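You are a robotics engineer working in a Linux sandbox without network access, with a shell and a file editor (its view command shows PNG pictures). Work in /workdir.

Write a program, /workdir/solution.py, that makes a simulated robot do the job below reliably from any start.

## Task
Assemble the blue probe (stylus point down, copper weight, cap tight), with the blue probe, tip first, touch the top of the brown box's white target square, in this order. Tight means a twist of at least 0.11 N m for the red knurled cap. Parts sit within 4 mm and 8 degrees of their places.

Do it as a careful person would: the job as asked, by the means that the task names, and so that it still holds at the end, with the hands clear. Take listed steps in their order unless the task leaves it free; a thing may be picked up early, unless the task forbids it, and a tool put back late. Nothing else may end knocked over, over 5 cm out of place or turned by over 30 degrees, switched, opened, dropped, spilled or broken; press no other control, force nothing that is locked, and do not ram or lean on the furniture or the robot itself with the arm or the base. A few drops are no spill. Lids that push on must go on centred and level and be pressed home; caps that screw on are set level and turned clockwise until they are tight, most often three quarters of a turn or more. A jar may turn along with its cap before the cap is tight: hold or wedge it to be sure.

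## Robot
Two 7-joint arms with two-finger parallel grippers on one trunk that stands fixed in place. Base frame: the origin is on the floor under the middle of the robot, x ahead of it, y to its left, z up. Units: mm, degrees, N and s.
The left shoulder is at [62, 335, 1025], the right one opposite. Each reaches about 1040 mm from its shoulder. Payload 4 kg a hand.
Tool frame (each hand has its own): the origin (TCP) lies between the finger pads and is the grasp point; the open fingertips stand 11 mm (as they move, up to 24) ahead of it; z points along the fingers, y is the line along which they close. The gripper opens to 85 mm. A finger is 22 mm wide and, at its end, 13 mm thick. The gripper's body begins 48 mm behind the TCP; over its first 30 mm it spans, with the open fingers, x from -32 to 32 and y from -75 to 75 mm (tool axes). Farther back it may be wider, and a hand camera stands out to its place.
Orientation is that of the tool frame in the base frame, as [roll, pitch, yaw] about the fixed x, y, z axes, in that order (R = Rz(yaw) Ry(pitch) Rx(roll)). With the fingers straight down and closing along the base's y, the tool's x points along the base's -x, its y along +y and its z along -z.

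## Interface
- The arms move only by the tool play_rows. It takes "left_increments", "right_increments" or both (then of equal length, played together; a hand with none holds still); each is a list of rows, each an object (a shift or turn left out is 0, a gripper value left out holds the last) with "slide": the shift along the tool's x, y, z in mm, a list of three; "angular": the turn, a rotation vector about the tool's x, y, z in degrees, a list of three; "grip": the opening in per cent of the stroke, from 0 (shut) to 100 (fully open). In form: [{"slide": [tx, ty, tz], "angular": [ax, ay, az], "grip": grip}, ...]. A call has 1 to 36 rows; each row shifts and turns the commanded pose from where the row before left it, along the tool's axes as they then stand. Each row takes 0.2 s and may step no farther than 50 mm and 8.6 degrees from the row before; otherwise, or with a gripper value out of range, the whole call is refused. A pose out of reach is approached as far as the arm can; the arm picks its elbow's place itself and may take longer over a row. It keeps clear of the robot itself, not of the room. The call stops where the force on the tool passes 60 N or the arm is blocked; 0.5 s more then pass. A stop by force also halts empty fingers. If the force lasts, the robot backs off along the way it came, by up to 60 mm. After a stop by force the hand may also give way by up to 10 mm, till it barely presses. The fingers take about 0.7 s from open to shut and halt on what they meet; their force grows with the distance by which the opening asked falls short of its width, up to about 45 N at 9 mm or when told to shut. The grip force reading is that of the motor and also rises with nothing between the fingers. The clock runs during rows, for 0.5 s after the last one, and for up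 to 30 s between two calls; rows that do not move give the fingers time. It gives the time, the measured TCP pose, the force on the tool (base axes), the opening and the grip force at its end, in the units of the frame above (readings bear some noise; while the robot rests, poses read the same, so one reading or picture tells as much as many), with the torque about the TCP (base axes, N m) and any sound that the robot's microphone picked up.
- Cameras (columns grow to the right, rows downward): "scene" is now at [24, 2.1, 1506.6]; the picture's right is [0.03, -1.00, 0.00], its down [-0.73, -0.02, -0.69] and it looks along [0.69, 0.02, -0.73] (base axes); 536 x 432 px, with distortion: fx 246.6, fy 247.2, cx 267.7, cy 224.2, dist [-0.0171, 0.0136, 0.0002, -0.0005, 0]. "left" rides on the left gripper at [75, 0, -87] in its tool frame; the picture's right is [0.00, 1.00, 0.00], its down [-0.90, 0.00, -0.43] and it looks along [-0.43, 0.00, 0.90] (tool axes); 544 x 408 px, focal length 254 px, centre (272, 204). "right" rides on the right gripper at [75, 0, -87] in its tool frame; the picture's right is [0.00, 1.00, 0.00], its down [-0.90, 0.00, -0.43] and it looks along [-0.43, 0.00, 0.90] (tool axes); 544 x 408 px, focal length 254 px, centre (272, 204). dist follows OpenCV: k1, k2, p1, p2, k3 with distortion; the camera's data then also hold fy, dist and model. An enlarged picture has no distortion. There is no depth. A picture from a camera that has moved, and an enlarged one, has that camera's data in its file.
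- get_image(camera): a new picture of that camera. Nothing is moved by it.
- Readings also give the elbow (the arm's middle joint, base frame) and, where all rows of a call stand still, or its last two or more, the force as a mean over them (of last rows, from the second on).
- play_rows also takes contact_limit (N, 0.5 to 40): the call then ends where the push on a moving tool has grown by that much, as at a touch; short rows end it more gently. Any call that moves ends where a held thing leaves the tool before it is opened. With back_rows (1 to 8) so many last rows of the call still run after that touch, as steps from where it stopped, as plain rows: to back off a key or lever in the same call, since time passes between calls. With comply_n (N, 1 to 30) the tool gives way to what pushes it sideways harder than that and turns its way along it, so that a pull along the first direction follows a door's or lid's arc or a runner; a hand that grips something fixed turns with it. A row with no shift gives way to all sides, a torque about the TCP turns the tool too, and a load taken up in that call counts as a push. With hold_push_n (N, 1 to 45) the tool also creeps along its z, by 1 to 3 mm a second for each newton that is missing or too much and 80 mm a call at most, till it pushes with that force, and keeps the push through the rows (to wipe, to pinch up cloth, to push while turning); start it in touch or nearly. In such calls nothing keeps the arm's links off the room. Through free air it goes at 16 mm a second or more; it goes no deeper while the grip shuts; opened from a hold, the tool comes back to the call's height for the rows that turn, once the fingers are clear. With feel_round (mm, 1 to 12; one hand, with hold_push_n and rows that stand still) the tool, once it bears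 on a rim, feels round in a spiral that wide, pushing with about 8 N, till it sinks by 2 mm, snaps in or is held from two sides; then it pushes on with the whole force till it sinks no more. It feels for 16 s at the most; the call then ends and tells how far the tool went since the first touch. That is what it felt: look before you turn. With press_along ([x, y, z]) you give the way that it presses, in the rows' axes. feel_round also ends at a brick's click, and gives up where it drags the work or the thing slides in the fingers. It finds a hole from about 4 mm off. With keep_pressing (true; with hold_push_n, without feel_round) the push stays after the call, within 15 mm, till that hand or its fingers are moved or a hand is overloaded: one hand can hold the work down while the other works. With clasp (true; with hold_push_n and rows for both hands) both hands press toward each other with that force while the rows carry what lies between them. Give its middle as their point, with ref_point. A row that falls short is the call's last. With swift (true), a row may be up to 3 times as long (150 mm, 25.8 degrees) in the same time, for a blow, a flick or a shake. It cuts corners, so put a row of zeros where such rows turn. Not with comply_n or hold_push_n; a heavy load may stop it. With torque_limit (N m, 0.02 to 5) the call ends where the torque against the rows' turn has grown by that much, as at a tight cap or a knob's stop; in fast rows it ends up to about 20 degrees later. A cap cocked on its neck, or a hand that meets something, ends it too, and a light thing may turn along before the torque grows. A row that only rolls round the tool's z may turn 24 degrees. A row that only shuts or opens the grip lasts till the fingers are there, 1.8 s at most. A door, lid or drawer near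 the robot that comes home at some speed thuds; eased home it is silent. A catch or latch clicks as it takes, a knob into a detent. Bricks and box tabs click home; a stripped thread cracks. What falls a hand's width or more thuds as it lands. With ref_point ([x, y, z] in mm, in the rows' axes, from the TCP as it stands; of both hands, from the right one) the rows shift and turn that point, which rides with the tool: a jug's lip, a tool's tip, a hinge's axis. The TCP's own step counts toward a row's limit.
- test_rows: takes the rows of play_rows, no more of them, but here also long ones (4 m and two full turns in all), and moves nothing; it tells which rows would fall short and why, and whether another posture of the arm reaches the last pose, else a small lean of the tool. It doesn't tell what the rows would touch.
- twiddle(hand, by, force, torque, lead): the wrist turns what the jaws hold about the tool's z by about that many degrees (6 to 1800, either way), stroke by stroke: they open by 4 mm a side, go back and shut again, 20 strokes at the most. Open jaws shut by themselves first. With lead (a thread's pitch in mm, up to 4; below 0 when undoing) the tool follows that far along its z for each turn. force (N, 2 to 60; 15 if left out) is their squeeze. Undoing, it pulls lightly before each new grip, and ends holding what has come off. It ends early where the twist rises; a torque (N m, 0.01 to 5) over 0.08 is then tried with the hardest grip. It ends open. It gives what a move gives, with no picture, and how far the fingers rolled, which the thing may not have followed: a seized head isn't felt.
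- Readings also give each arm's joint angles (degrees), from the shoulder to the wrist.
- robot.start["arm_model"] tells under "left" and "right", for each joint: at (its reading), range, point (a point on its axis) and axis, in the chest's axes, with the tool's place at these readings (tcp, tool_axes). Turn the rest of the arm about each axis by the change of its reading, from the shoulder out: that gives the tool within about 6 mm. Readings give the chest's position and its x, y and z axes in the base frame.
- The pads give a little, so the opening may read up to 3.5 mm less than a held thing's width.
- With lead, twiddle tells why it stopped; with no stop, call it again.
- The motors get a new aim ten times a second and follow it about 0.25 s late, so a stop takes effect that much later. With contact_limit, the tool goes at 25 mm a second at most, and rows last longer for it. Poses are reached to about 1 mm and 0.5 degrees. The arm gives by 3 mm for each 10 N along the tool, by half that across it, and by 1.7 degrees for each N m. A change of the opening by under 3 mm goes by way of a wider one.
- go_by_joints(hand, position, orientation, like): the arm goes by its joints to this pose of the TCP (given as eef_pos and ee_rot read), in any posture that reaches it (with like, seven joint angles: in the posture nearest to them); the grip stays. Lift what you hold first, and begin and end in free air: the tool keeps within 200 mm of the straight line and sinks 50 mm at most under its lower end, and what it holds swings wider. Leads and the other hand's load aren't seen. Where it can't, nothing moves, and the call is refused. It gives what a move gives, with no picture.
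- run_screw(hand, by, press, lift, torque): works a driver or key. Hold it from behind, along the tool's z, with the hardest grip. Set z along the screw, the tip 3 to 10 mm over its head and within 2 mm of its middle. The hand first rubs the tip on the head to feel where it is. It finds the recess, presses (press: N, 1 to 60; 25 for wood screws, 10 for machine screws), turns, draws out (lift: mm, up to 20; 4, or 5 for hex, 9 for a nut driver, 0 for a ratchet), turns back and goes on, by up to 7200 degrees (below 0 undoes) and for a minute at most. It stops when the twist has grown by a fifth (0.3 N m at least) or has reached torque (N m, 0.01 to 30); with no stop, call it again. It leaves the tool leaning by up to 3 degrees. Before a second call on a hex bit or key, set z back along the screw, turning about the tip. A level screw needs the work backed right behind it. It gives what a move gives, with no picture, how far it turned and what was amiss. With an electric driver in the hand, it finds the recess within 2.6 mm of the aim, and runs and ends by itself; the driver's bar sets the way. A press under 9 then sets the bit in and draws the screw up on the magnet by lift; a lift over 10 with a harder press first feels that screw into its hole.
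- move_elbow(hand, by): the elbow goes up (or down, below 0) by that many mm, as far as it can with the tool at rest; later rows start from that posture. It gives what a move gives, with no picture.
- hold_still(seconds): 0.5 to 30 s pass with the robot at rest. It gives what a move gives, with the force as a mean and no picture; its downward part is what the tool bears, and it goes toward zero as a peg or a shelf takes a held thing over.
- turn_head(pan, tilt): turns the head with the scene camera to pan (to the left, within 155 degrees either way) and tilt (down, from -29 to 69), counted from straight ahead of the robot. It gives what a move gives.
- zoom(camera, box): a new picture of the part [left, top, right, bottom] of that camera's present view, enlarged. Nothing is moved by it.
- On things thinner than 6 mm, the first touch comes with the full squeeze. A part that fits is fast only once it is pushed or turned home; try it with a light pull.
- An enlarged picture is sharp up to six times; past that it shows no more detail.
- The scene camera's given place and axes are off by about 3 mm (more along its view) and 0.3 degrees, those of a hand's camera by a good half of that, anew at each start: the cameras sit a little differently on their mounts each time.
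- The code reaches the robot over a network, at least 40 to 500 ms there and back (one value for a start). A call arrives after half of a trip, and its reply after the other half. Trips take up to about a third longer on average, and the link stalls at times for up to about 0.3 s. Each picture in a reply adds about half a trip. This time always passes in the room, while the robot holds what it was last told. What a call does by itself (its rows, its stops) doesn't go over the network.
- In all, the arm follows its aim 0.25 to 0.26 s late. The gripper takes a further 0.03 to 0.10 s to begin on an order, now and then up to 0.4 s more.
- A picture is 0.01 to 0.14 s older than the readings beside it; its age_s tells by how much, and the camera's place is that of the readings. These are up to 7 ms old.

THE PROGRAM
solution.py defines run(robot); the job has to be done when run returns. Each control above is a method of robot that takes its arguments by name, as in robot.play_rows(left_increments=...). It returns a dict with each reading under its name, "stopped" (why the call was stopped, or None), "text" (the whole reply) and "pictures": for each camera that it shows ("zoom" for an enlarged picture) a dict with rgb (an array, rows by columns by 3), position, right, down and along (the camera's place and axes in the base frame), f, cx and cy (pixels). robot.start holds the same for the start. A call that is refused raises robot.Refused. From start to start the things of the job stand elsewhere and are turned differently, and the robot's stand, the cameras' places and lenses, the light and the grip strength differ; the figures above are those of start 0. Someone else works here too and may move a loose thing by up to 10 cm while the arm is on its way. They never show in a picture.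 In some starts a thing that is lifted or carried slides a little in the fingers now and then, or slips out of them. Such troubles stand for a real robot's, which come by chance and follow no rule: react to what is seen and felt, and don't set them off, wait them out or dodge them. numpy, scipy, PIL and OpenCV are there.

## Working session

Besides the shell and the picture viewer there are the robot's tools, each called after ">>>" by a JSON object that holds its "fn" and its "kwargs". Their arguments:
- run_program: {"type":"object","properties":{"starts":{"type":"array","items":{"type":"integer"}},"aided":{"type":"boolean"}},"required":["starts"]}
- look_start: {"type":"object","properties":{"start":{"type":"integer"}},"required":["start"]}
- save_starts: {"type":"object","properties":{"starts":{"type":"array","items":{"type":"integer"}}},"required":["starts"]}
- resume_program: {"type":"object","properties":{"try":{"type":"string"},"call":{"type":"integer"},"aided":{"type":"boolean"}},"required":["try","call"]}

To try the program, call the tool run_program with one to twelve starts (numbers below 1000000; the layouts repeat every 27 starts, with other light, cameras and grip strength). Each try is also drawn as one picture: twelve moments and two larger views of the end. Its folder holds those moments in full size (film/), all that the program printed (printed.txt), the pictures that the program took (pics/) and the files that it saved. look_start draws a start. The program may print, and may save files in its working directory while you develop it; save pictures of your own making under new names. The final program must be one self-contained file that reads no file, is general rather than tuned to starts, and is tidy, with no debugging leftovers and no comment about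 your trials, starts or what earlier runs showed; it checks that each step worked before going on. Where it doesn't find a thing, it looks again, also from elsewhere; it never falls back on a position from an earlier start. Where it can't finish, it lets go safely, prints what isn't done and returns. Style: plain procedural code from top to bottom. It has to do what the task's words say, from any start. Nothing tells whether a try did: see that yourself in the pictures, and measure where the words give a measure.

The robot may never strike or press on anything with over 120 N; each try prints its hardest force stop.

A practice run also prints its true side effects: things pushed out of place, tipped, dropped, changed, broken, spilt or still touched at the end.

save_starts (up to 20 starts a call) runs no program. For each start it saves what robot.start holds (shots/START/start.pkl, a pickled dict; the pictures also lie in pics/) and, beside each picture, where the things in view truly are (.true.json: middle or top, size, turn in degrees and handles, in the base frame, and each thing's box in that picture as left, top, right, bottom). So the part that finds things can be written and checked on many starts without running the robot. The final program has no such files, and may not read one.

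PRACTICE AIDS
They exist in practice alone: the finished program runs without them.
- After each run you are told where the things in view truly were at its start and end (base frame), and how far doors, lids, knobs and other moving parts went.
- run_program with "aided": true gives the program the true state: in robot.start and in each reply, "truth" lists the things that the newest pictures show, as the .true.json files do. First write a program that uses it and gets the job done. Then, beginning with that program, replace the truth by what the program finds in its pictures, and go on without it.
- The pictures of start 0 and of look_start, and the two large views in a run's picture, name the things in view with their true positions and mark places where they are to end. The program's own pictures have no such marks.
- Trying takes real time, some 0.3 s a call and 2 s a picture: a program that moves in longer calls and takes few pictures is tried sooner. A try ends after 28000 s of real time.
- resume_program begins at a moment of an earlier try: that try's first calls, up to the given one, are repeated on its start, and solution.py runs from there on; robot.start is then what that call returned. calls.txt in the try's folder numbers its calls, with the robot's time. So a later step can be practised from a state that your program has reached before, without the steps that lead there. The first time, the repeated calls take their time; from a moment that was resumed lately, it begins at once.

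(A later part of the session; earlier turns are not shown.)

```bash
cd /workdir; ls; wc -l src/*.py; cat build.sh; cat src/a_shapes.py src/b_vision.py
```

```text
build.sh
dev
pics
runs
shots
solution.py
src
start0
survey.py
  119 src/a_shapes.py
  193 src/b_vision.py
  231 src/c_motion.py
  230 src/d_look.py
  384 src/e_handle.py
  211 src/f_job.py
 1368 total
#!/bin/bash
cd /workdir; cat src/?_*.py > solution.py
[ "$1" = final ] || cat dev/harness.py >> solution.py
python -c "exec(open('solution.py').read())" && wc -l solution.py
"""Assemble the blue probe and touch the white target square with its tip.

Units are mm, degrees and N. A "thing" is a dict with a shape, a place p and axes R;
the third axis of a part points to the end that is up once the probe is assembled.
"""
import cv2
import numpy as np
from scipy.spatial.transform import Rotation

UP = np.array([0.0, 0.0, 1.0])

# Shapes are made of round sections (z0, z1, r0, r1, colour), blocks (low corner, high
# corner, colour) and further visible rings (z, r). "grain" is their finest detail.
HEAD = [(-8, 7, 6.8, 6.8, 'steel'), (7, 8, 6.8, 5.9, None)]
BARREL = [(-28, 18, 12.85, 12.85, 'blue')]
STYLUS = dict(grain=0.8, rounds=[(-62, -55, 0.5, 2.5, None), (-55, -8, 2.5, 2.5, 'steel')] + HEAD)
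RACKED_STYLUS = dict(grain=0.8, rounds=[(-36, -8, 2.5, 2.5, 'steel')] + HEAD)
STYLUS_HEAD = dict(grain=0.8, rounds=HEAD)
WEIGHT = dict(grain=0.8, rounds=[(-14, -13, 5.9, 6.8, None), (-13, 13, 6.8, 6.8, 'copper'), (13, 14, 6.8, 5.9, None)])
CAP = dict(grain=1.0, rings=[(-9.5, 11.6)], rounds=[(-9.5, 6.3, 15.6, 15.6, 'red'), (6.3, 9.6, 15.6, 12.8, None)])
OPEN_PROBE = dict(grain=1.2, rings=[(29, 8.7)],
                  rounds=[(-88, -83, 39.8, 39.8, None), (-83, -28, 18.9, 18.9, 'steel'),
                          (18, 28.2, 11.2, 11.2, None), (28.2, 29, 11.2, 10.5, None)] + BARREL)
CLOSED_PROBE = dict(grain=1.0,
                    rounds=[(-78, -71, 0.5, 2.5, None), (-71, -48, 2.5, 2.5, None),
                            (-48, -46, 6.5, 8.3, None), (-46, -28, 8.3, 8.3, None),
                            (18.5, 34.3, 15.6, 15.6, 'red'), (34.3, 37.6, 15.6, 12.8, None)] + BARREL)
BOX = dict(grain=2.5, blocks=[((-75, -55, -60), (75, 55, 0), 'brown')])
SQUARE = dict(grain=1.0, blocks=[((-12.5, -12.5, -5), (12.5, 12.5, 0), 'white')])

# Heights over the probe's origin: its mouth, and the cap's middle when set on and when tight.
MOUTH, CAP_SET, CAP_TIGHT = 29, 33, 28


# ---------------------------------------------------------------- geometry

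def unit(v):
    return v / np.maximum(np.linalg.norm(v, axis=-1, keepdims=True), 1e-9)


def turn(vector):
    return Rotation.from_rotvec(vector, degrees=True).as_matrix()


def turn_between(R0, R1):
    return Rotation.from_matrix(R0.T @ R1).as_rotvec(degrees=True)


def tilted(heading, tilt):
    """Axes whose z leans from straight up toward the heading."""
    return turn(UP * heading) @ turn([0, tilt, 0])


def project(pic, points):
    d = (points - pic['position']) @ pic['axes']
    return d[..., :2] / np.maximum(d[..., 2:], 1) * pic['f'] + pic['centre']


def point_at(pic, pixels, height):
    """Where the rays through these pixels meet a level plane."""
    rays = np.insert((pixels - pic['centre']) / pic['f'], 2, 1, axis=-1) @ pic['axes'].T
    return pic['position'] + rays * (height - pic['position'][2]) / np.minimum(rays[..., 2:], -0.05)


def within(shape, points, margin=0.0):
    x, y, z = np.moveaxis(points, -1, 0)
    hit = np.zeros(z.shape, bool)
    for z0, z1, r0, r1, _ in shape.get('rounds', ()):
        radius = np.interp(z, (z0, z1), (r0, r1))
        hit |= (z > z0 - margin) & (z < z1 + margin) & (np.hypot(x, y) < radius + margin)
    for low, high, _ in shape.get('blocks', ()):
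        hit |= np.all((points > np.subtract(low, margin)) & (points < np.add(high, margin)), axis=-1)
    return hit


def outline(shape, eye):
    """Points on the edges that show from the eye, their directions, and coloured spots."""
    step, curves = 2.2 * shape['grain'], []

    def ring(z, r, *paint):
        a = np.linspace(0, 2 * np.pi, int(6.3 * r / step) + 1, endpoint=False)
        curves.append((np.c_[r * np.cos(a), r * np.sin(a), z + 0 * a], np.c_[-np.sin(a), np.cos(a), 0 * a], *paint))

    def line(a, b, *paint):
        count = int(np.linalg.norm(b - a) / step) + 1
        share = (np.arange(count)[:, None] + 0.5) / count
        curves.append((a + share * (b - a), np.tile(unit(b - a), (count, 1)), *paint))

    rims = set()
    for z, r in shape.get('rings', ()):
        ring(z, r, None, None)
    for z0, z1, r0, r1, colour in shape.get('rounds', ()):
        paint = colour, UP * (z0 + z1) / 2
        for rim in {(z0, r0), (z1, r1)} - rims:
            ring(*rim, *paint)
            rims.add(rim)
        graze = (r0 + (r1 - r0) * (eye[2] - z0) / (z1 - z0)) / max(np.hypot(*eye[:2]), 1e-6)
        if abs(graze) < 1:
            for a in np.arctan2(eye[1], eye[0]) + np.arccos(graze) * np.array([-1, 1]):
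                out = np.array([np.cos(a), np.sin(a), 0])
                line(r0 * out + z0 * UP, r1 * out + z1 * UP, *paint)
    for low, high, colour in shape.get('blocks', ()):
        corners = block_corners(low, high)
        for i, j in ((i, i + k) for i in range(8) for k in (1, 2, 4) if not i & k):
            line(corners[i], corners[j], colour, corners.mean(axis=0))

    every = np.vstack([c[0] for c in curves])
    sight = every[:, None] + unit(eye - every)[:, None] * np.geomspace(0.5, 70, 14)[:, None]
    shows = ~within(shape, sight, -0.02).any(axis=1)
    spots = {}
    for (points, _, colour, middle), seen in zip(curves, np.split(shows, np.cumsum([len(c[0]) for c in curves]))):
        if colour and seen.any():
            spots.setdefault(colour, []).extend(0.7 * points[seen][::2] + 0.3 * middle)
    return every[shows], np.vstack([c[1] for c in curves])[shows], {c: np.array(s) for c, s in spots.items()}


def block_corners(low, high):
    return np.array([[x, y, z] for x in (low[0], high[0]) for y in (low[1], high[1]) for z in (low[2], high[2])], float)


# ---------------------------------------------------------------- reading pictures

def colour_maps(rgb):
    hue, saturation, value = cv2.split(cv2.cvtColor(rgb.astype(np.float32) / 255, cv2.COLOR_RGB2HSV))

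    def ramp(x, no, yes):
        return np.clip((x - no) / (yes - no), 0, 1)

    def tint(middle, width, least):
        off = np.abs((hue - middle + 180) % 360 - 180)
        return ramp(off, width + 6, width) * ramp(saturation, least - 0.12, least) * ramp(value, 0.06, 0.12)

    grey = ramp(saturation, 0.42, 0.28)
    return dict(red=tint(354, 12, 0.35), copper=tint(21, 9, 0.35), brown=tint(32, 12, 0.3),
                blue=tint(221, 14, 0.3), steel=grey, white=grey * ramp(value, 0.5, 0.7))


def white_balance(rgb):
    """Gains that make the darkest quarter of a picture, the black table and the shadows, grey."""
    pixels = cv2.blur(rgb, (5, 5)).reshape(-1, 3).astype(float)
    dark = pixels[pixels.max(axis=1) <= np.percentile(pixels.max(axis=1), 25)].mean(axis=0)
    return np.clip(dark.mean() / dark * [1, 1.02, 0.98], 0.8, 1.25)


def edge_tensor(rgb, blur):
    """Per pixel: the squared contrast, and its direction as a doubled angle."""
    image = cv2.GaussianBlur(np.sqrt(rgb.astype(np.float32) + 10), (0, 0), blur)
    gx, gy = (cv2.Sobel(image, cv2.CV_32F, *d, scale=blur / 8) for d in ((1, 0), (0, 1)))
    return np.dstack([(gx * gx + gy * gy).mean(axis=2), (gx * gx - gy * gy).mean(axis=2), 2 * (gx * gy).mean(axis=2)])


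def sample(image, pixels):
    return cv2.remap(image, pixels.astype(np.float32), None, cv2.INTER_LINEAR)


def prepared(pic, mm_per_pixel, distance):
    """The picture at about this scale, with its edge and colour maps."""
    scale = min(1, 2 ** (round(2 * np.log2(distance / pic['f'] / mm_per_pixel)) / 2))
    if scale not in pic['maps']:
        rgb, free = (cv2.resize(pic[k], None, fx=scale, fy=scale, interpolation=cv2.INTER_AREA) for k in ('rgb', 'free'))
        tensor = edge_tensor(rgb, 0.8) * free[..., None]
        sides = tensor / (tensor[..., :1] + 0.1 ** 2)
        pic['maps'][scale] = dict(free=free, tensor=tensor, sides=sides, colours=colour_maps(rgb))
    return dict(pic, f=pic['f'] * scale, centre=(pic['centre'] + 0.5) * scale - 0.5, **pic['maps'][scale])


def edges_in(pic, thing):
    """A thing's edge points (in its own axes), their pixels and normals, and its coloured spots."""
    p, R = thing['p'], thing['R']
    points, tangents, spots = outline(thing['shape'], (pic['position'] - p) @ R)
    pixels = project(pic, p + points @ R.T)
    along = unit(project(pic, p + (points + 0.1 * tangents) @ R.T) - pixels)
    return points, pixels, along[:, ::-1] * [1, -1], spots


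def doubled(normals):
    return np.c_[normals[:, 0] ** 2 - normals[:, 1] ** 2, 2 * normals[:, 0] * normals[:, 1]]


def likeness(view, thing, places):
    """How well edges and colours agree (0 to 1) with the thing put at each of these places."""
    points, _, normals, spots = edges_in(view, thing)
    origins = ((places - view['position']) @ view['axes']).astype(np.float32)

    def pixels_of(local):
        d = origins[:, None] + (local @ thing['R'].T @ view['axes']).astype(np.float32)
        return d[..., :2] * (np.float32(view['f']) / d[..., 2:]) + view['centre'].astype(np.float32)

    pixels = pixels_of(points)
    score = np.einsum('pnk,nk->p', sample(view['sides'], pixels)[..., 1:], doubled(normals))
    score /= np.maximum(sample(view['free'], pixels).sum(axis=1), 0.7 * len(points))
    for colour, local in spots.items():
        pixels = pixels_of(local)
        free = sample(view['free'], pixels)
        share = (sample(view['colours'][colour], pixels) * free).sum(axis=1) / (free.sum(axis=1) + 0.1)
        score *= np.minimum(1, share / 0.55)
    return score


def judge(pic, thing):
    view = prepared(pic, thing['shape']['grain'] / 2, np.linalg.norm(thing['p'] - pic['position']))
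    return float(likeness(view, thing, thing['p'][None])[0])


def nearest_edges(pic, thing, reach):
    """For a thing's edge points: the edge in the picture that lies within this many mm."""
    distance = np.linalg.norm(thing['p'] - pic['position'])
    view = prepared(pic, reach / 4, distance)
    points, pixels, normals, _ = edges_in(view, thing)
    mm = distance / view['f']
    steps = np.linspace(-1, 1, 25) * max(reach / mm, 2)
    tensor = sample(view['tensor'], pixels[:, None] + steps[:, None] * normals[:, None])
    across = np.sqrt(np.maximum(np.einsum('nsk,nk->ns', tensor[..., 1:], doubled(normals)), 0))
    peaks = (across[:, 1:-1] >= across[:, :-2]) & (across[:, 1:-1] > across[:, 2:])
    merit = peaks * across[:, 1:-1] / (across[:, 1:-1] + 0.3) * (1 - 0.7 * np.linspace(-1, 1, 25)[1:-1] ** 2)
    best, rows = merit.argmax(axis=1) + 1, np.arange(len(points))
    before, at, after = (across[rows, best + k] for k in (-1, 0, 1))
    offset = steps[best] + (steps[1] - steps[0]) * np.clip((after - before) / (4 * at - 2 * (before + after) + 1e-6), -1, 1)
    found = (pixels + offset[:, None] * normals - view['centre']) / view['f']
    return points, found, normals * distance, merit.max(axis=1) / len(points)


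def adjust(arrange, spread, reaches):
    """Fit the values x so that the things in arrange(x), a list of (picture, thing), meet
    the pictures' edges. The spread tells how far each value may be from zero."""
    spread = np.array(spread, float)
    x = np.zeros(len(spread))
    for reach in reaches:
        matches = [nearest_edges(pic, thing, reach) for pic, thing in arrange(x)]

        def misses(x):
            return np.concatenate([
                (((project(pic, thing['p'] + points @ thing['R'].T) - pic['centre']) / pic['f'] - found) * normals).sum(axis=1)
                for (pic, thing), (points, found, normals, _) in zip(arrange(x), matches)])

        miss, trust = misses(x), np.concatenate([m[3] for m in matches]) * 70 / reach ** 2
        slope = np.column_stack([(misses(x + 0.01 * e) - miss) / 0.01 for e in np.eye(len(x))])
        change = np.zeros(len(x))
        for _ in range(5):
            weighted = slope.T * trust / (1 + ((miss + slope @ change) / (reach / 3)) ** 2)
            change = -np.linalg.solve(weighted @ slope + np.diag(spread ** -2), weighted @ miss + x / spread ** 2)
        x += change
    return x


def refine(thing, pics, spread, reaches=(3, 3, 2, 1.5, 1), axes=np.eye(3)):
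    """The thing fitted to the pictures. The spread bounds its shifts and turns along the axes."""
    def moved(x):
        return dict(thing, p=thing['p'] + axes @ x[:3], R=turn(axes @ x[3:]) @ thing['R'])

    reaches = np.array(reaches) * thing['shape']['grain']
    x = adjust(lambda x: [(pic, moved(x)) for pic in pics], spread, reaches)
    return dict(moved(x), score=min(judge(pic, moved(x)) for pic in pics), surprise=np.sum((x / spread) ** 2))


def search(pic, rests, keep=5):
    """The best matches in a picture for a thing that rests in one of the given ways."""
    guesses = []
    for rest in rests:
        shape, height = rest['shape'], rest['p'][2]
        view = prepared(pic, shape['grain'] * 1.3, np.linalg.norm(point_at(pic, middle_of(pic), height) - pic['position']))
        pixels = seeds(view, shape)
        cells = (pixels * 5 / view['f']).astype(int) @ [1, 1000]
        for cell in np.unique(cells):
            places = point_at(view, pixels[cells == cell], height)
            score = likeness(view, dict(rest, p=places.mean(axis=0)), places)
            guesses.append(dict(rest, p=places[score.argmax()], score=score.max()))
    guesses.sort(key=lambda g: -g['score'])
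    fits = [refine(g, [pic], g['spread']) for g in guesses[:keep]]
    return sorted(fits, key=lambda g: -g['score'])


def middle_of(pic):
    return np.array(pic['rgb'].shape[1::-1]) / 2


def seeds(view, shape):
    """Pixels at which it is worth trying the shape: its colour, with edges near by."""
    colour = [part[-1] for part in shape.get('rounds', shape.get('blocks')) if part[-1]][-1]
    likely = cv2.blur(view['colours'][colour], (5, 5)) > 0.3
    if colour == 'steel':
        likely &= cv2.blur(view['sides'][..., 0], (15, 15)) > 0.25
    return np.argwhere(likely[::2, ::2])[:, ::-1] * 2.0


def ways_to_rest(name, table):
    """The ways in which a thing may stand or lie, in groups, the likeliest group first."""
    def rests(shape, heights, headings, tilt, sway, give=0.5):
        return [dict(shape=shape, p=UP * (table + h), R=tilted(a, tilt), spread=(9, 9, give, sway, sway, 15))
                for h in heights for a in headings]

    def levels(height):
        return [height, height + 30, height + 60]       # on the table, the rack or the box

    if name == 'stylus':
        return [rests(RACKED_STYLUS, [66], [0], 0, 4), rests(STYLUS, levels(7.5), range(0, 360, 6), 83, 4)]
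    if name == 'stuck stylus':
        return [rests(STYLUS_HEAD, [126], [0], 0, 6)]
    if name == 'stuck weight':
        return [rests(WEIGHT, [130], [0], 0, 6, 2)]
    if name == 'weight':
        return [rests(WEIGHT, levels(14), [0], 0, 1) + rests(WEIGHT, levels(6.8), range(0, 180, 15), 90, 2)]
    if name == 'cap':
        return [rests(CAP, levels(9.5), [0], 0, 1) + rests(CAP, [120], [0], 0, 3, 3)
                + rests(CAP, levels(9.5), [0], 180, 1) + rests(CAP, [15.6], range(0, 360, 15), 90, 2)]
    if name == 'stand':
        return [rests(OPEN_PROBE, [88], [0], 0, 0.1)]
    if name == 'probe':
        return [rests(CLOSED_PROBE, levels(14.3), range(0, 360, 6), 86, 4)]
    if name == 'box':
        return [rests(BOX, [60], range(0, 180, 5), 0, 0.1)]
    return [rests(SQUARE, [66], range(0, 90, 10), 0, 8, 2)]
```

```bash
cd /workdir; cat src/c_motion.py src/d_look.py
```

```text
# ---------------------------------------------------------------- moving the arms

SIDE = dict(left=1, right=-1)
SHOULDERS = dict(left=(62, 335, 1025), right=(62, -335, 1025))
READINGS = {}           # the newest readings
AIM = {}                # per hand: the commanded pose, from which rows count
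HELD = {}               # per hand: the thing in its fingers, in tool axes
WORLD = {}              # the things as last seen, and the table's height


class Setback(Exception):
    """A step did not work out."""


def attempt(robot, step, *arguments):
    try:
        step(robot, *arguments)
    except (Setback, robot.Refused) as setback:
        print('Setback:', setback)
        return False
    return True


def frame(heading, tilt):
    """Tool axes: the camera toward the heading, the fingers raised toward it from straight down."""
    return tilted(heading, -tilt) @ np.diag([1.0, -1.0, -1.0])


def tool_pose(hand):
    return (np.array(READINGS[hand + '_eef_pos'], float),
            Rotation.from_euler('xyz', READINGS[hand + '_ee_rot'], degrees=True).as_matrix())


def gap(hand):
    return READINGS[hand + '_finger_gap']


def other(hand):
    return 'left' if hand == 'right' else 'right'


def finger_reach(opening):
    return 23.5 - 12.5 * (max(opening, 0) / 85) ** 2.3


def hand_blocks(opening):
    """The hand as blocks in tool axes: both fingers with their links, then the body."""
    y = opening / 2
    finger = [((-11, y, -15), (11, y + 13, finger_reach(opening))),
              ((-18, y, -80), (18, y + 30, -15)), ((-14, 40, -95), (14, 75, -35))]
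    mirrored = [((a[0], -b[1], a[2]), (b[0], -a[1], b[2])) for a, b in finger]
    return finger + mirrored + [((-20, -42, -105), (20, 42, -48)), ((-55, -18, -122), (100, 20, -85)),
                                ((-44, -44, -350), (44, 44, -105)), ((35, -45, -168), (78, 45, -140))]


def from_shoulder(hand, p, R):
    """The way from the shoulder to the wrist."""
    return p - 310 * R[:, 2] - SHOULDERS[hand]


def posture(hand, p, R):
    """How strained the arm is at a pose, and its joint angles there with the elbow up."""
    upper, fore, side = 420, 314, SIDE[hand]
    way = from_shoulder(hand, p, R)
    span = np.linalg.norm(way)
    if not 255 < span < 728:
        return np.inf, None
    bearing = np.degrees(np.arctan2(way[1], way[0]))
    shoulder = 90 - np.degrees(np.arcsin(way[2] / span) + np.arccos((upper ** 2 + span ** 2 - fore ** 2) / (2 * upper * span)))
    elbow = 180 - np.degrees(np.arccos((upper ** 2 + fore ** 2 - span ** 2) / (2 * upper * fore)))
    wrist = tilted(bearing, shoulder + elbow).T @ R @ np.diag([-1, -1, 1])
    roll, bend, spin = np.degrees([np.arctan2(wrist[1, 2], wrist[0, 2]), np.arccos(np.clip(wrist[2, 2], -1, 1)),
                                   np.arctan2(wrist[2, 1], -wrist[2, 0])])
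    if abs(roll) > 90:
        roll, bend, spin = roll % 360 - 180, -bend, spin % 360 - 180
    strain = ((max(span - 660, 0) / 35) ** 2 + (max(380 - span, 0) / 60) ** 2 + (max(-side * bearing - 30, 0) / 25) ** 2
              + (roll / 70) ** 2 + (bend / 105) ** 12 + (max(25 - abs(bend), 0) / 15) ** 2 + (spin / 130) ** 6)
    return strain, [float(a) for a in (-side * bearing, shoulder, 0, elbow, side * roll, bend, side * spin)]


def eased(hand, p, R, pivot):
    """The pose, leant about the pivot just as far as it takes to be well within reach."""
    way = from_shoulder(hand, p, R)
    axis = unit(np.cross(p - SHOULDERS[hand], UP)) * np.sign(np.linalg.norm(way) - 500)
    for angle in range(0, 61, 3):
        lean = turn(axis * angle)
        pose = pivot + lean @ (p - pivot), lean @ R
        if 320 < np.linalg.norm(from_shoulder(hand, *pose)) < 695:
            break
    return pose


def rows_to(hand, p, R, step):
    p0, R0 = AIM[hand]
    swing = turn_between(R0, R)
    count = int(max(np.linalg.norm(p - p0) / step, np.linalg.norm(swing) / 6)) + 1
    return [dict(slide=((p - p0) @ R0 @ turn(swing * i / count) / count).tolist(), angular=(swing / count).tolist())
            for i in range(count)]


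def play(robot, hand, rows, **options):
    READINGS.update(robot.play_rows(**{hand + '_increments': rows}, **options))
    return READINGS['stopped']


def slide(robot, hand, p, R=None, step=30, **options):
    """A straight move. Returns True if the tool got there, False if it was stopped."""
    p0, R0 = AIM[hand]
    R = R0 if R is None else R
    rows = rows_to(hand, p, R, step)
    for first in range(0, len(rows), 36):
        if play(robot, hand, rows[first:first + 36], **options) or 'out of reach' in READINGS['text']:
            here, axes = tool_pose(hand)
            way = unit(p - p0)
            on_line = p0 + way * ((here - p0) @ way)
            AIM[hand] = (on_line if np.linalg.norm(on_line - here) < 4 else here), (R if np.allclose(R, R0) else axes)
            return False
    AIM[hand] = p, R
    return True


def shift(robot, hand, by, **options):
    return slide(robot, hand, AIM[hand][0] + by, **options)


def grip(robot, hand, opening):
    play(robot, hand, [dict(grip=min(opening / 0.85, 100))])


def wait(robot):
    READINGS.update(robot.hold_still(seconds=0.5))


def press_down(robot, hand, force):
    """Bear straight down with this force for a second."""
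    R = AIM[hand][1]
    play(robot, hand, [dict(slide=[0, 0, 0])] * 5, hold_push_n=force, press_along=(-UP @ R).tolist())
    AIM[hand] = tool_pose(hand)[0], R


def clear_height(hand, R):
    """The tool's height from which on the hand and its load pass over everything."""
    points = [block_corners(*block) for block in hand_blocks(0)]
    if hand in HELD:
        points.append(HELD[hand]['p'] + HELD[hand]['R'][:, 2] * lower_end(HELD[hand]))
    return WORLD['table'] + 150 - (np.vstack(points) @ R[2]).min()


def lower_end(part):
    return part['shape']['rounds'][0][0]


def above(hand, p, R, extra=0):
    over = np.array([p[0], p[1], max(p[2], clear_height(hand, R) + extra)])
    return eased(hand, over, R, over)


def glide(robot, hand, p, R, **options):
    if np.allclose(AIM[hand][0], p) and np.allclose(AIM[hand][1], R):
        return
    if not slide(robot, hand, p, R, **options):
        raise Setback(f'the {hand} hand was stopped: {READINGS["stopped"] or "out of reach"}')


def rise(robot, hand, extra=0):
    p, R = AIM[hand]
    if p[2] < clear_height(hand, R) + extra - 3:
        glide(robot, hand, *above(hand, p, R, extra))


def facing(hand, point, tilt=0):
    """Tool axes with the camera on the side away from the shoulder."""
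    x, y, _ = point - SHOULDERS[hand]
    return frame(np.degrees(np.arctan2(y, x)), tilt)


def hop(robot, hand, p, R):
    """Go by the joints. Returns False if the arm finds no way."""
    like = posture(hand, p, R)[1]
    if like is None:
        raise Setback(f'the {hand} hand cannot reach there')
    orientation = Rotation.from_matrix(R).as_euler('xyz', degrees=True)
    try:
        READINGS.update(robot.go_by_joints(hand=hand, position=p.tolist(), orientation=orientation.tolist(), like=like))
    except robot.Refused:
        return False
    AIM[hand] = tool_pose(hand) if READINGS['stopped'] else (p, R)
    if READINGS['stopped']:
        raise Setback(f'the {hand} arm was stopped: {READINGS["stopped"]}')
    return True


def jump(robot, hand, p, R):
    """Go to a far pose; if there is no direct way, with the fingers straight down in between."""
    middle = (AIM[hand][0] + p) / 2
    if not hop(robot, hand, p, R):
        for pose in (above(hand, middle, facing(hand, middle), 60), (p, R)):
            if not hop(robot, hand, *pose):
                glide(robot, hand, *pose)


def go_over(robot, hand, p, R):
    """Up, across, and down to the clear height above a pose."""
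    rise(robot, hand)
    goal = above(hand, p, R)
    like = posture(hand, *goal)[1]
    rows = rows_to(hand, *goal, 30)
    if (like is None or len(rows) > 36 or np.abs(np.subtract(like, READINGS[hand + '_joint angles'])).max() > 110
            or 'would fall short' in robot.test_rows(**{hand + '_increments': rows})['text']):
        rise(robot, hand, 60)
        jump(robot, hand, *above(hand, p, R, 60))
    glide(robot, hand, *goal)


def park(robot, hand):
    """High up at the side, out of the head camera's way."""
    p = np.array([274, 588 * SIDE[hand], 1150.0])
    if np.linalg.norm(AIM[hand][0] - p) > 5:
        rise(robot, hand, 60)
        jump(robot, hand, p, frame(50 * SIDE[hand], 0))


def settle(robot, hand, p):
    """Trim the tool's place till it stands over p."""
    for _ in range(4):
        miss = (p - tool_pose(hand)[0]) * [1, 1, 0]
        if np.linalg.norm(miss) < 0.7:
            return
        shift(robot, hand, 0.7 * miss)


# ---------------------------------------------------------------- looking

CAMERAS = {}            # per camera: its wide view (for a hand: in tool axes), mounting error and gains
SURE = 0.45             # the likeness from which on a thing counts as seen


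def camera_data(picture):
    return dict(rgb=picture['rgb'], f=picture['f'], centre=np.array([picture['cx'], picture['cy']]) - 0.5,
                position=np.array(picture['position'], float),
                axes=np.column_stack([picture['right'], picture['down'], picture['along']]))


def corrected(pic, error):
    return dict(pic, position=pic['position'] + pic['axes'] @ error[:3], axes=pic['axes'] @ turn(error[3:]))


def begin(robot):
    for store in (READINGS, AIM, HELD, WORLD, CAMERAS):
        store.clear()
    READINGS.update(robot.start)
    WORLD.update(table=800.0, trying=[], failed=[])
    for camera, picture in robot.start['pictures'].items():
        CAMERAS[camera] = dict(camera_data(picture), error=np.zeros(6), gains=white_balance(picture['rgb']))
    for hand in SIDE:
        p, R = AIM[hand] = tool_pose(hand)
        CAMERAS[hand].update(position=(CAMERAS[hand]['position'] - p) @ R, axes=R.T @ CAMERAS[hand]['axes'])


def paint_over(mask, pixels, value):
    hull = cv2.convexHull(np.clip(pixels, -9000, 9000).astype(np.int32))
    cv2.fillConvexPoly(mask, hull, value)
    cv2.polylines(mask, [hull], True, value, 9)


def blot_out(pic, hand, distance):
    """Mark as hidden what lies behind those parts of a hand that are nearer than this."""
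    p, R = tool_pose(hand)
    for block in hand_blocks(gap(hand))[:7]:
        corners = p + block_corners(*block) @ R.T
        if np.linalg.norm(corners.mean(axis=0) - pic['position']) < distance:
            paint_over(pic['free'], project(pic, corners), 0)


def hand_view(hand, p, R):
    """A hand camera's wide view with the tool at this pose."""
    view = CAMERAS[hand]
    return dict(view, position=p + R @ view['position'], axes=R @ view['axes'])


def off_centre(pic, points):
    """How far toward the border points lie in a picture: 0 in its middle, 1 at its edge."""
    return np.abs(project(pic, points) / middle_of(pic) - 1).max(axis=-1)


def photograph(robot, camera, point, width, hide_hand=True):
    """An enlarged picture that spans this many mm round a point."""
    view = CAMERAS[camera]
    if camera in SIDE:
        wait(robot)
        view = hand_view(camera, *tool_pose(camera))
    elif off_centre(view, point) > 0.8:
        x, y, z = point - view['position']
        pan, tilt = np.degrees([np.arctan2(y, x), np.arctan2(-z, np.hypot(x, y))])
        robot.turn_head(pan=float(pan), tilt=float(min(tilt, 68)))
        view.update(camera_data(robot.get_image(camera=camera)['pictures'][camera]))
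    size = 2 * middle_of(view)
    span = size * np.clip(width * view['f'] / np.linalg.norm(point - view['position']) / size[0], 1 / 6, 1)
    corner = np.clip(project(view, point) - span / 2, 0, size - span)
    reply = robot.zoom(camera=camera, box=[int(round(v)) for v in (*corner, *(corner + span))])
    pic = camera_data(reply['pictures']['zoom'])
    if camera in SIDE:
        pic.update(position=view['position'], axes=view['axes'])
    pic = corrected(pic, view['error'])
    pic.update(rgb=np.clip(pic['rgb'] * view['gains'], 0, 255).astype(np.uint8),
               free=np.ones(pic['rgb'].shape[:2], np.float32), maps={})
    if camera in SIDE and hide_hand:
        blot_out(pic, camera, np.inf)
    return pic


def view_pose(hand, point, spin, tilt=0):
    """A pose from which the hand's camera sees the point; spins give views from different sides."""
    R = facing(hand, point, tilt) @ turn(UP * spin)
    p, R = eased(hand, point - R[:, 2] * max(clear_height(hand, R) - point[2], 70), R, point)
    return p - R[:, 2] * max(clear_height(hand, R) - p[2], 0) / -R[2, 2], R


def nearer_hand(point):
    return min(SIDE, key=lambda hand: posture(hand, *view_pose(hand, point, 0))[0] - 1e-3 * SIDE[hand] * point[1])


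def look_from_above(robot, hand, point, width, spin=0, tilt=0):
    park(robot, other(hand))
    if gap(hand) < 80:
        rise(robot, hand)
        grip(robot, hand, 85)
    go_over(robot, hand, *view_pose(hand, point, spin, tilt))
    return photograph(robot, hand, point, width)


def survey(robot, point):
    for hand in SIDE:
        park(robot, hand)
    WORLD['survey'] = photograph(robot, 'scene', point, 540)
    return WORLD['survey']


def round_about(point, radius, count):
    return [point + turn(UP * 360 * i / count) @ [radius, 0, 0] for i in range(count)]


def pictures_near(robot, point, by_hand):
    """Pictures to search in: first of the point itself, then from elsewhere and further out."""
    point = np.array([point[0], point[1], WORLD['table'] + 30])
    yield survey(robot, point)
    if by_hand:
        yield look_from_above(robot, nearer_hand(point), point + 90 * UP, 330)
    for place in round_about(point, 300, 8):
        yield survey(robot, place)
    if by_hand:
        for place in round_about(WORLD['stand']['p'], 150, 6):
            yield look_from_above(robot, nearer_hand(place), place + 30 * UP, 330)


def matches_in(pic, name):
    """What looks like the named thing in a picture, the best first."""
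    for rests in ways_to_rest(name, WORLD['table']):
        for thing in search(pic, rests):
            if thing['score'] > SURE and in_place(name, thing):
                yield thing


def in_place(name, thing):
    """The square has to lie on the box, a stuck part to be at the barrel's mouth, the rest near the stand."""
    if name == 'square':
        return within(BOX, (thing['p'] - 10 * UP - WORLD['box']['p']) @ WORLD['box']['R'], 8)
    if name.startswith('stuck'):
        return np.linalg.norm(thing['p'] - WORLD['stand']['p'] - UP * (MOUTH + 12)) < 10
    return name == 'stand' or np.linalg.norm(thing['p'] - WORLD['stand']['p']) < 450


def last_place(name):
    """Where a thing was last seen; failing that, the stand or the middle of the head camera's view."""
    for known in (name, 'stand'):
        if known in WORLD:
            return WORLD[known]['p']
    return point_at(CAMERAS['scene'], middle_of(CAMERAS['scene']), WORLD['table'])


def spot(robot, name):
    """Find a large thing with the head camera."""
    for pic in pictures_near(robot, last_place(name), False):
        thing = refine(WORLD[name], [pic], WORLD[name]['spread']) if name in WORLD else None
        if thing is None or thing['score'] < 0.6:
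            thing = next(matches_in(pic, name), None)
        if thing:
            WORLD[name] = thing
            return thing
    raise Setback(f'the {name} is nowhere to be seen')


def triangulate(guess, first, second):
    """A thing found in the first picture, fitted to both; the first alone leaves its height open.
    Heights at which it would rest on the table, the rack or the box are favoured."""
    sight, firm = guess['p'] - first['position'], guess['spread'][2] < 1
    starts = [(rise, 2, 0) for rise in (0, -5, 5, -12, 12, -30, 30, -60, 60)]
    starts += [(rise, 0.2, 0.1) for rise in (0, -30, 30, -60, 60) if firm]
    fits = []
    for rise, give, bonus in starts:
        start = dict(guess, p=guess['p'] + sight * rise / sight[2])
        fit = refine(start, [first, second], (5, 5, give) + guess['spread'][3:])
        fits.append((fit['score'] + bonus - (fit['p'][2] < WORLD['table'] + 2), fit))
    return max(fits, key=lambda fit: fit[0])[1]


def inspect(robot, name, point):
    """The exact pose of a thing near this point, seen from two sides, or None if it isn't there."""
    guess, first = None, None
    for spin in (-45, 45, -45, 120, -120):
        pic = look_from_above(robot, nearer_hand(point), point, 150 if first else 220, spin)
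        thing = first and triangulate(guess, first, pic)
        if thing and thing['score'] > SURE * 0.8 and in_place(name, thing):
            return dict(thing, views=[first, pic])
        found = next(matches_in(pic, name), None)
        if found:
            guess, point, first = found, found['p'], pic if off_centre(pic, found['p']) < 0.7 else None
        elif spin > 0 and not guess:
            break
    return None


def locate(robot, name):
    """Search for a small thing and measure where it is."""
    for pic in pictures_near(robot, last_place(name), True):
        tried = []
        for guess in matches_in(pic, name):
            pixel = project(pic, guess['p'])
            if all(np.linalg.norm(pixel - t) > 30 for t in tried):
                tried.append(pixel)
                thing = inspect(robot, name, guess['p'])
                if thing:
                    WORLD[name] = thing
                    return thing
    raise Setback(f'the {name} is nowhere to be seen')


def calibrate(robot):
    """Measure the probe in its stand with both hands, and with that how the cameras sit."""
    scene = CAMERAS['scene']
    guess = spot(robot, 'stand')
    shots = [(hand, look_from_above(robot, hand, guess['p'], 160, spin, tilt))
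             for hand in SIDE for spin, tilt in ((-75, 0), (0, 40), (75, 0))]
    rough = [refine(guess, [pic], (9, 9, 1, 0.1, 0.1, 0.1), (8, 8, 5, 3, 2)) for _, pic in shots]
    start = np.median([t['p'] for t in rough], axis=0)

    def arrange(x):
        errors = dict(zip(SIDE, (x[3:9], x[9:])))
        return [(corrected(pic, errors[hand]), dict(guess, p=start + x[:3])) for hand, pic in shots]

    x = adjust(arrange, (9, 9, 1.5) + (2.5, 2.5, 2.5, 0.2, 0.2, 0.2) * 2, (6, 4, 3, 2, 1.5, 1, 1))
    if np.median([judge(*pair) for pair in arrange(x)]) < SURE:
        del WORLD['stand']
        raise Setback('the probe does not show clearly to the hands')
    stand = WORLD['stand'] = dict(guess, p=start + x[:3])
    WORLD['table'] = stand['p'][2] - 88
    CAMERAS['left']['error'] += x[3:9]
    CAMERAS['right']['error'] += x[9:]
    scene['error'][:3] += (stand['p'] - guess['p']) @ scene['axes']
```

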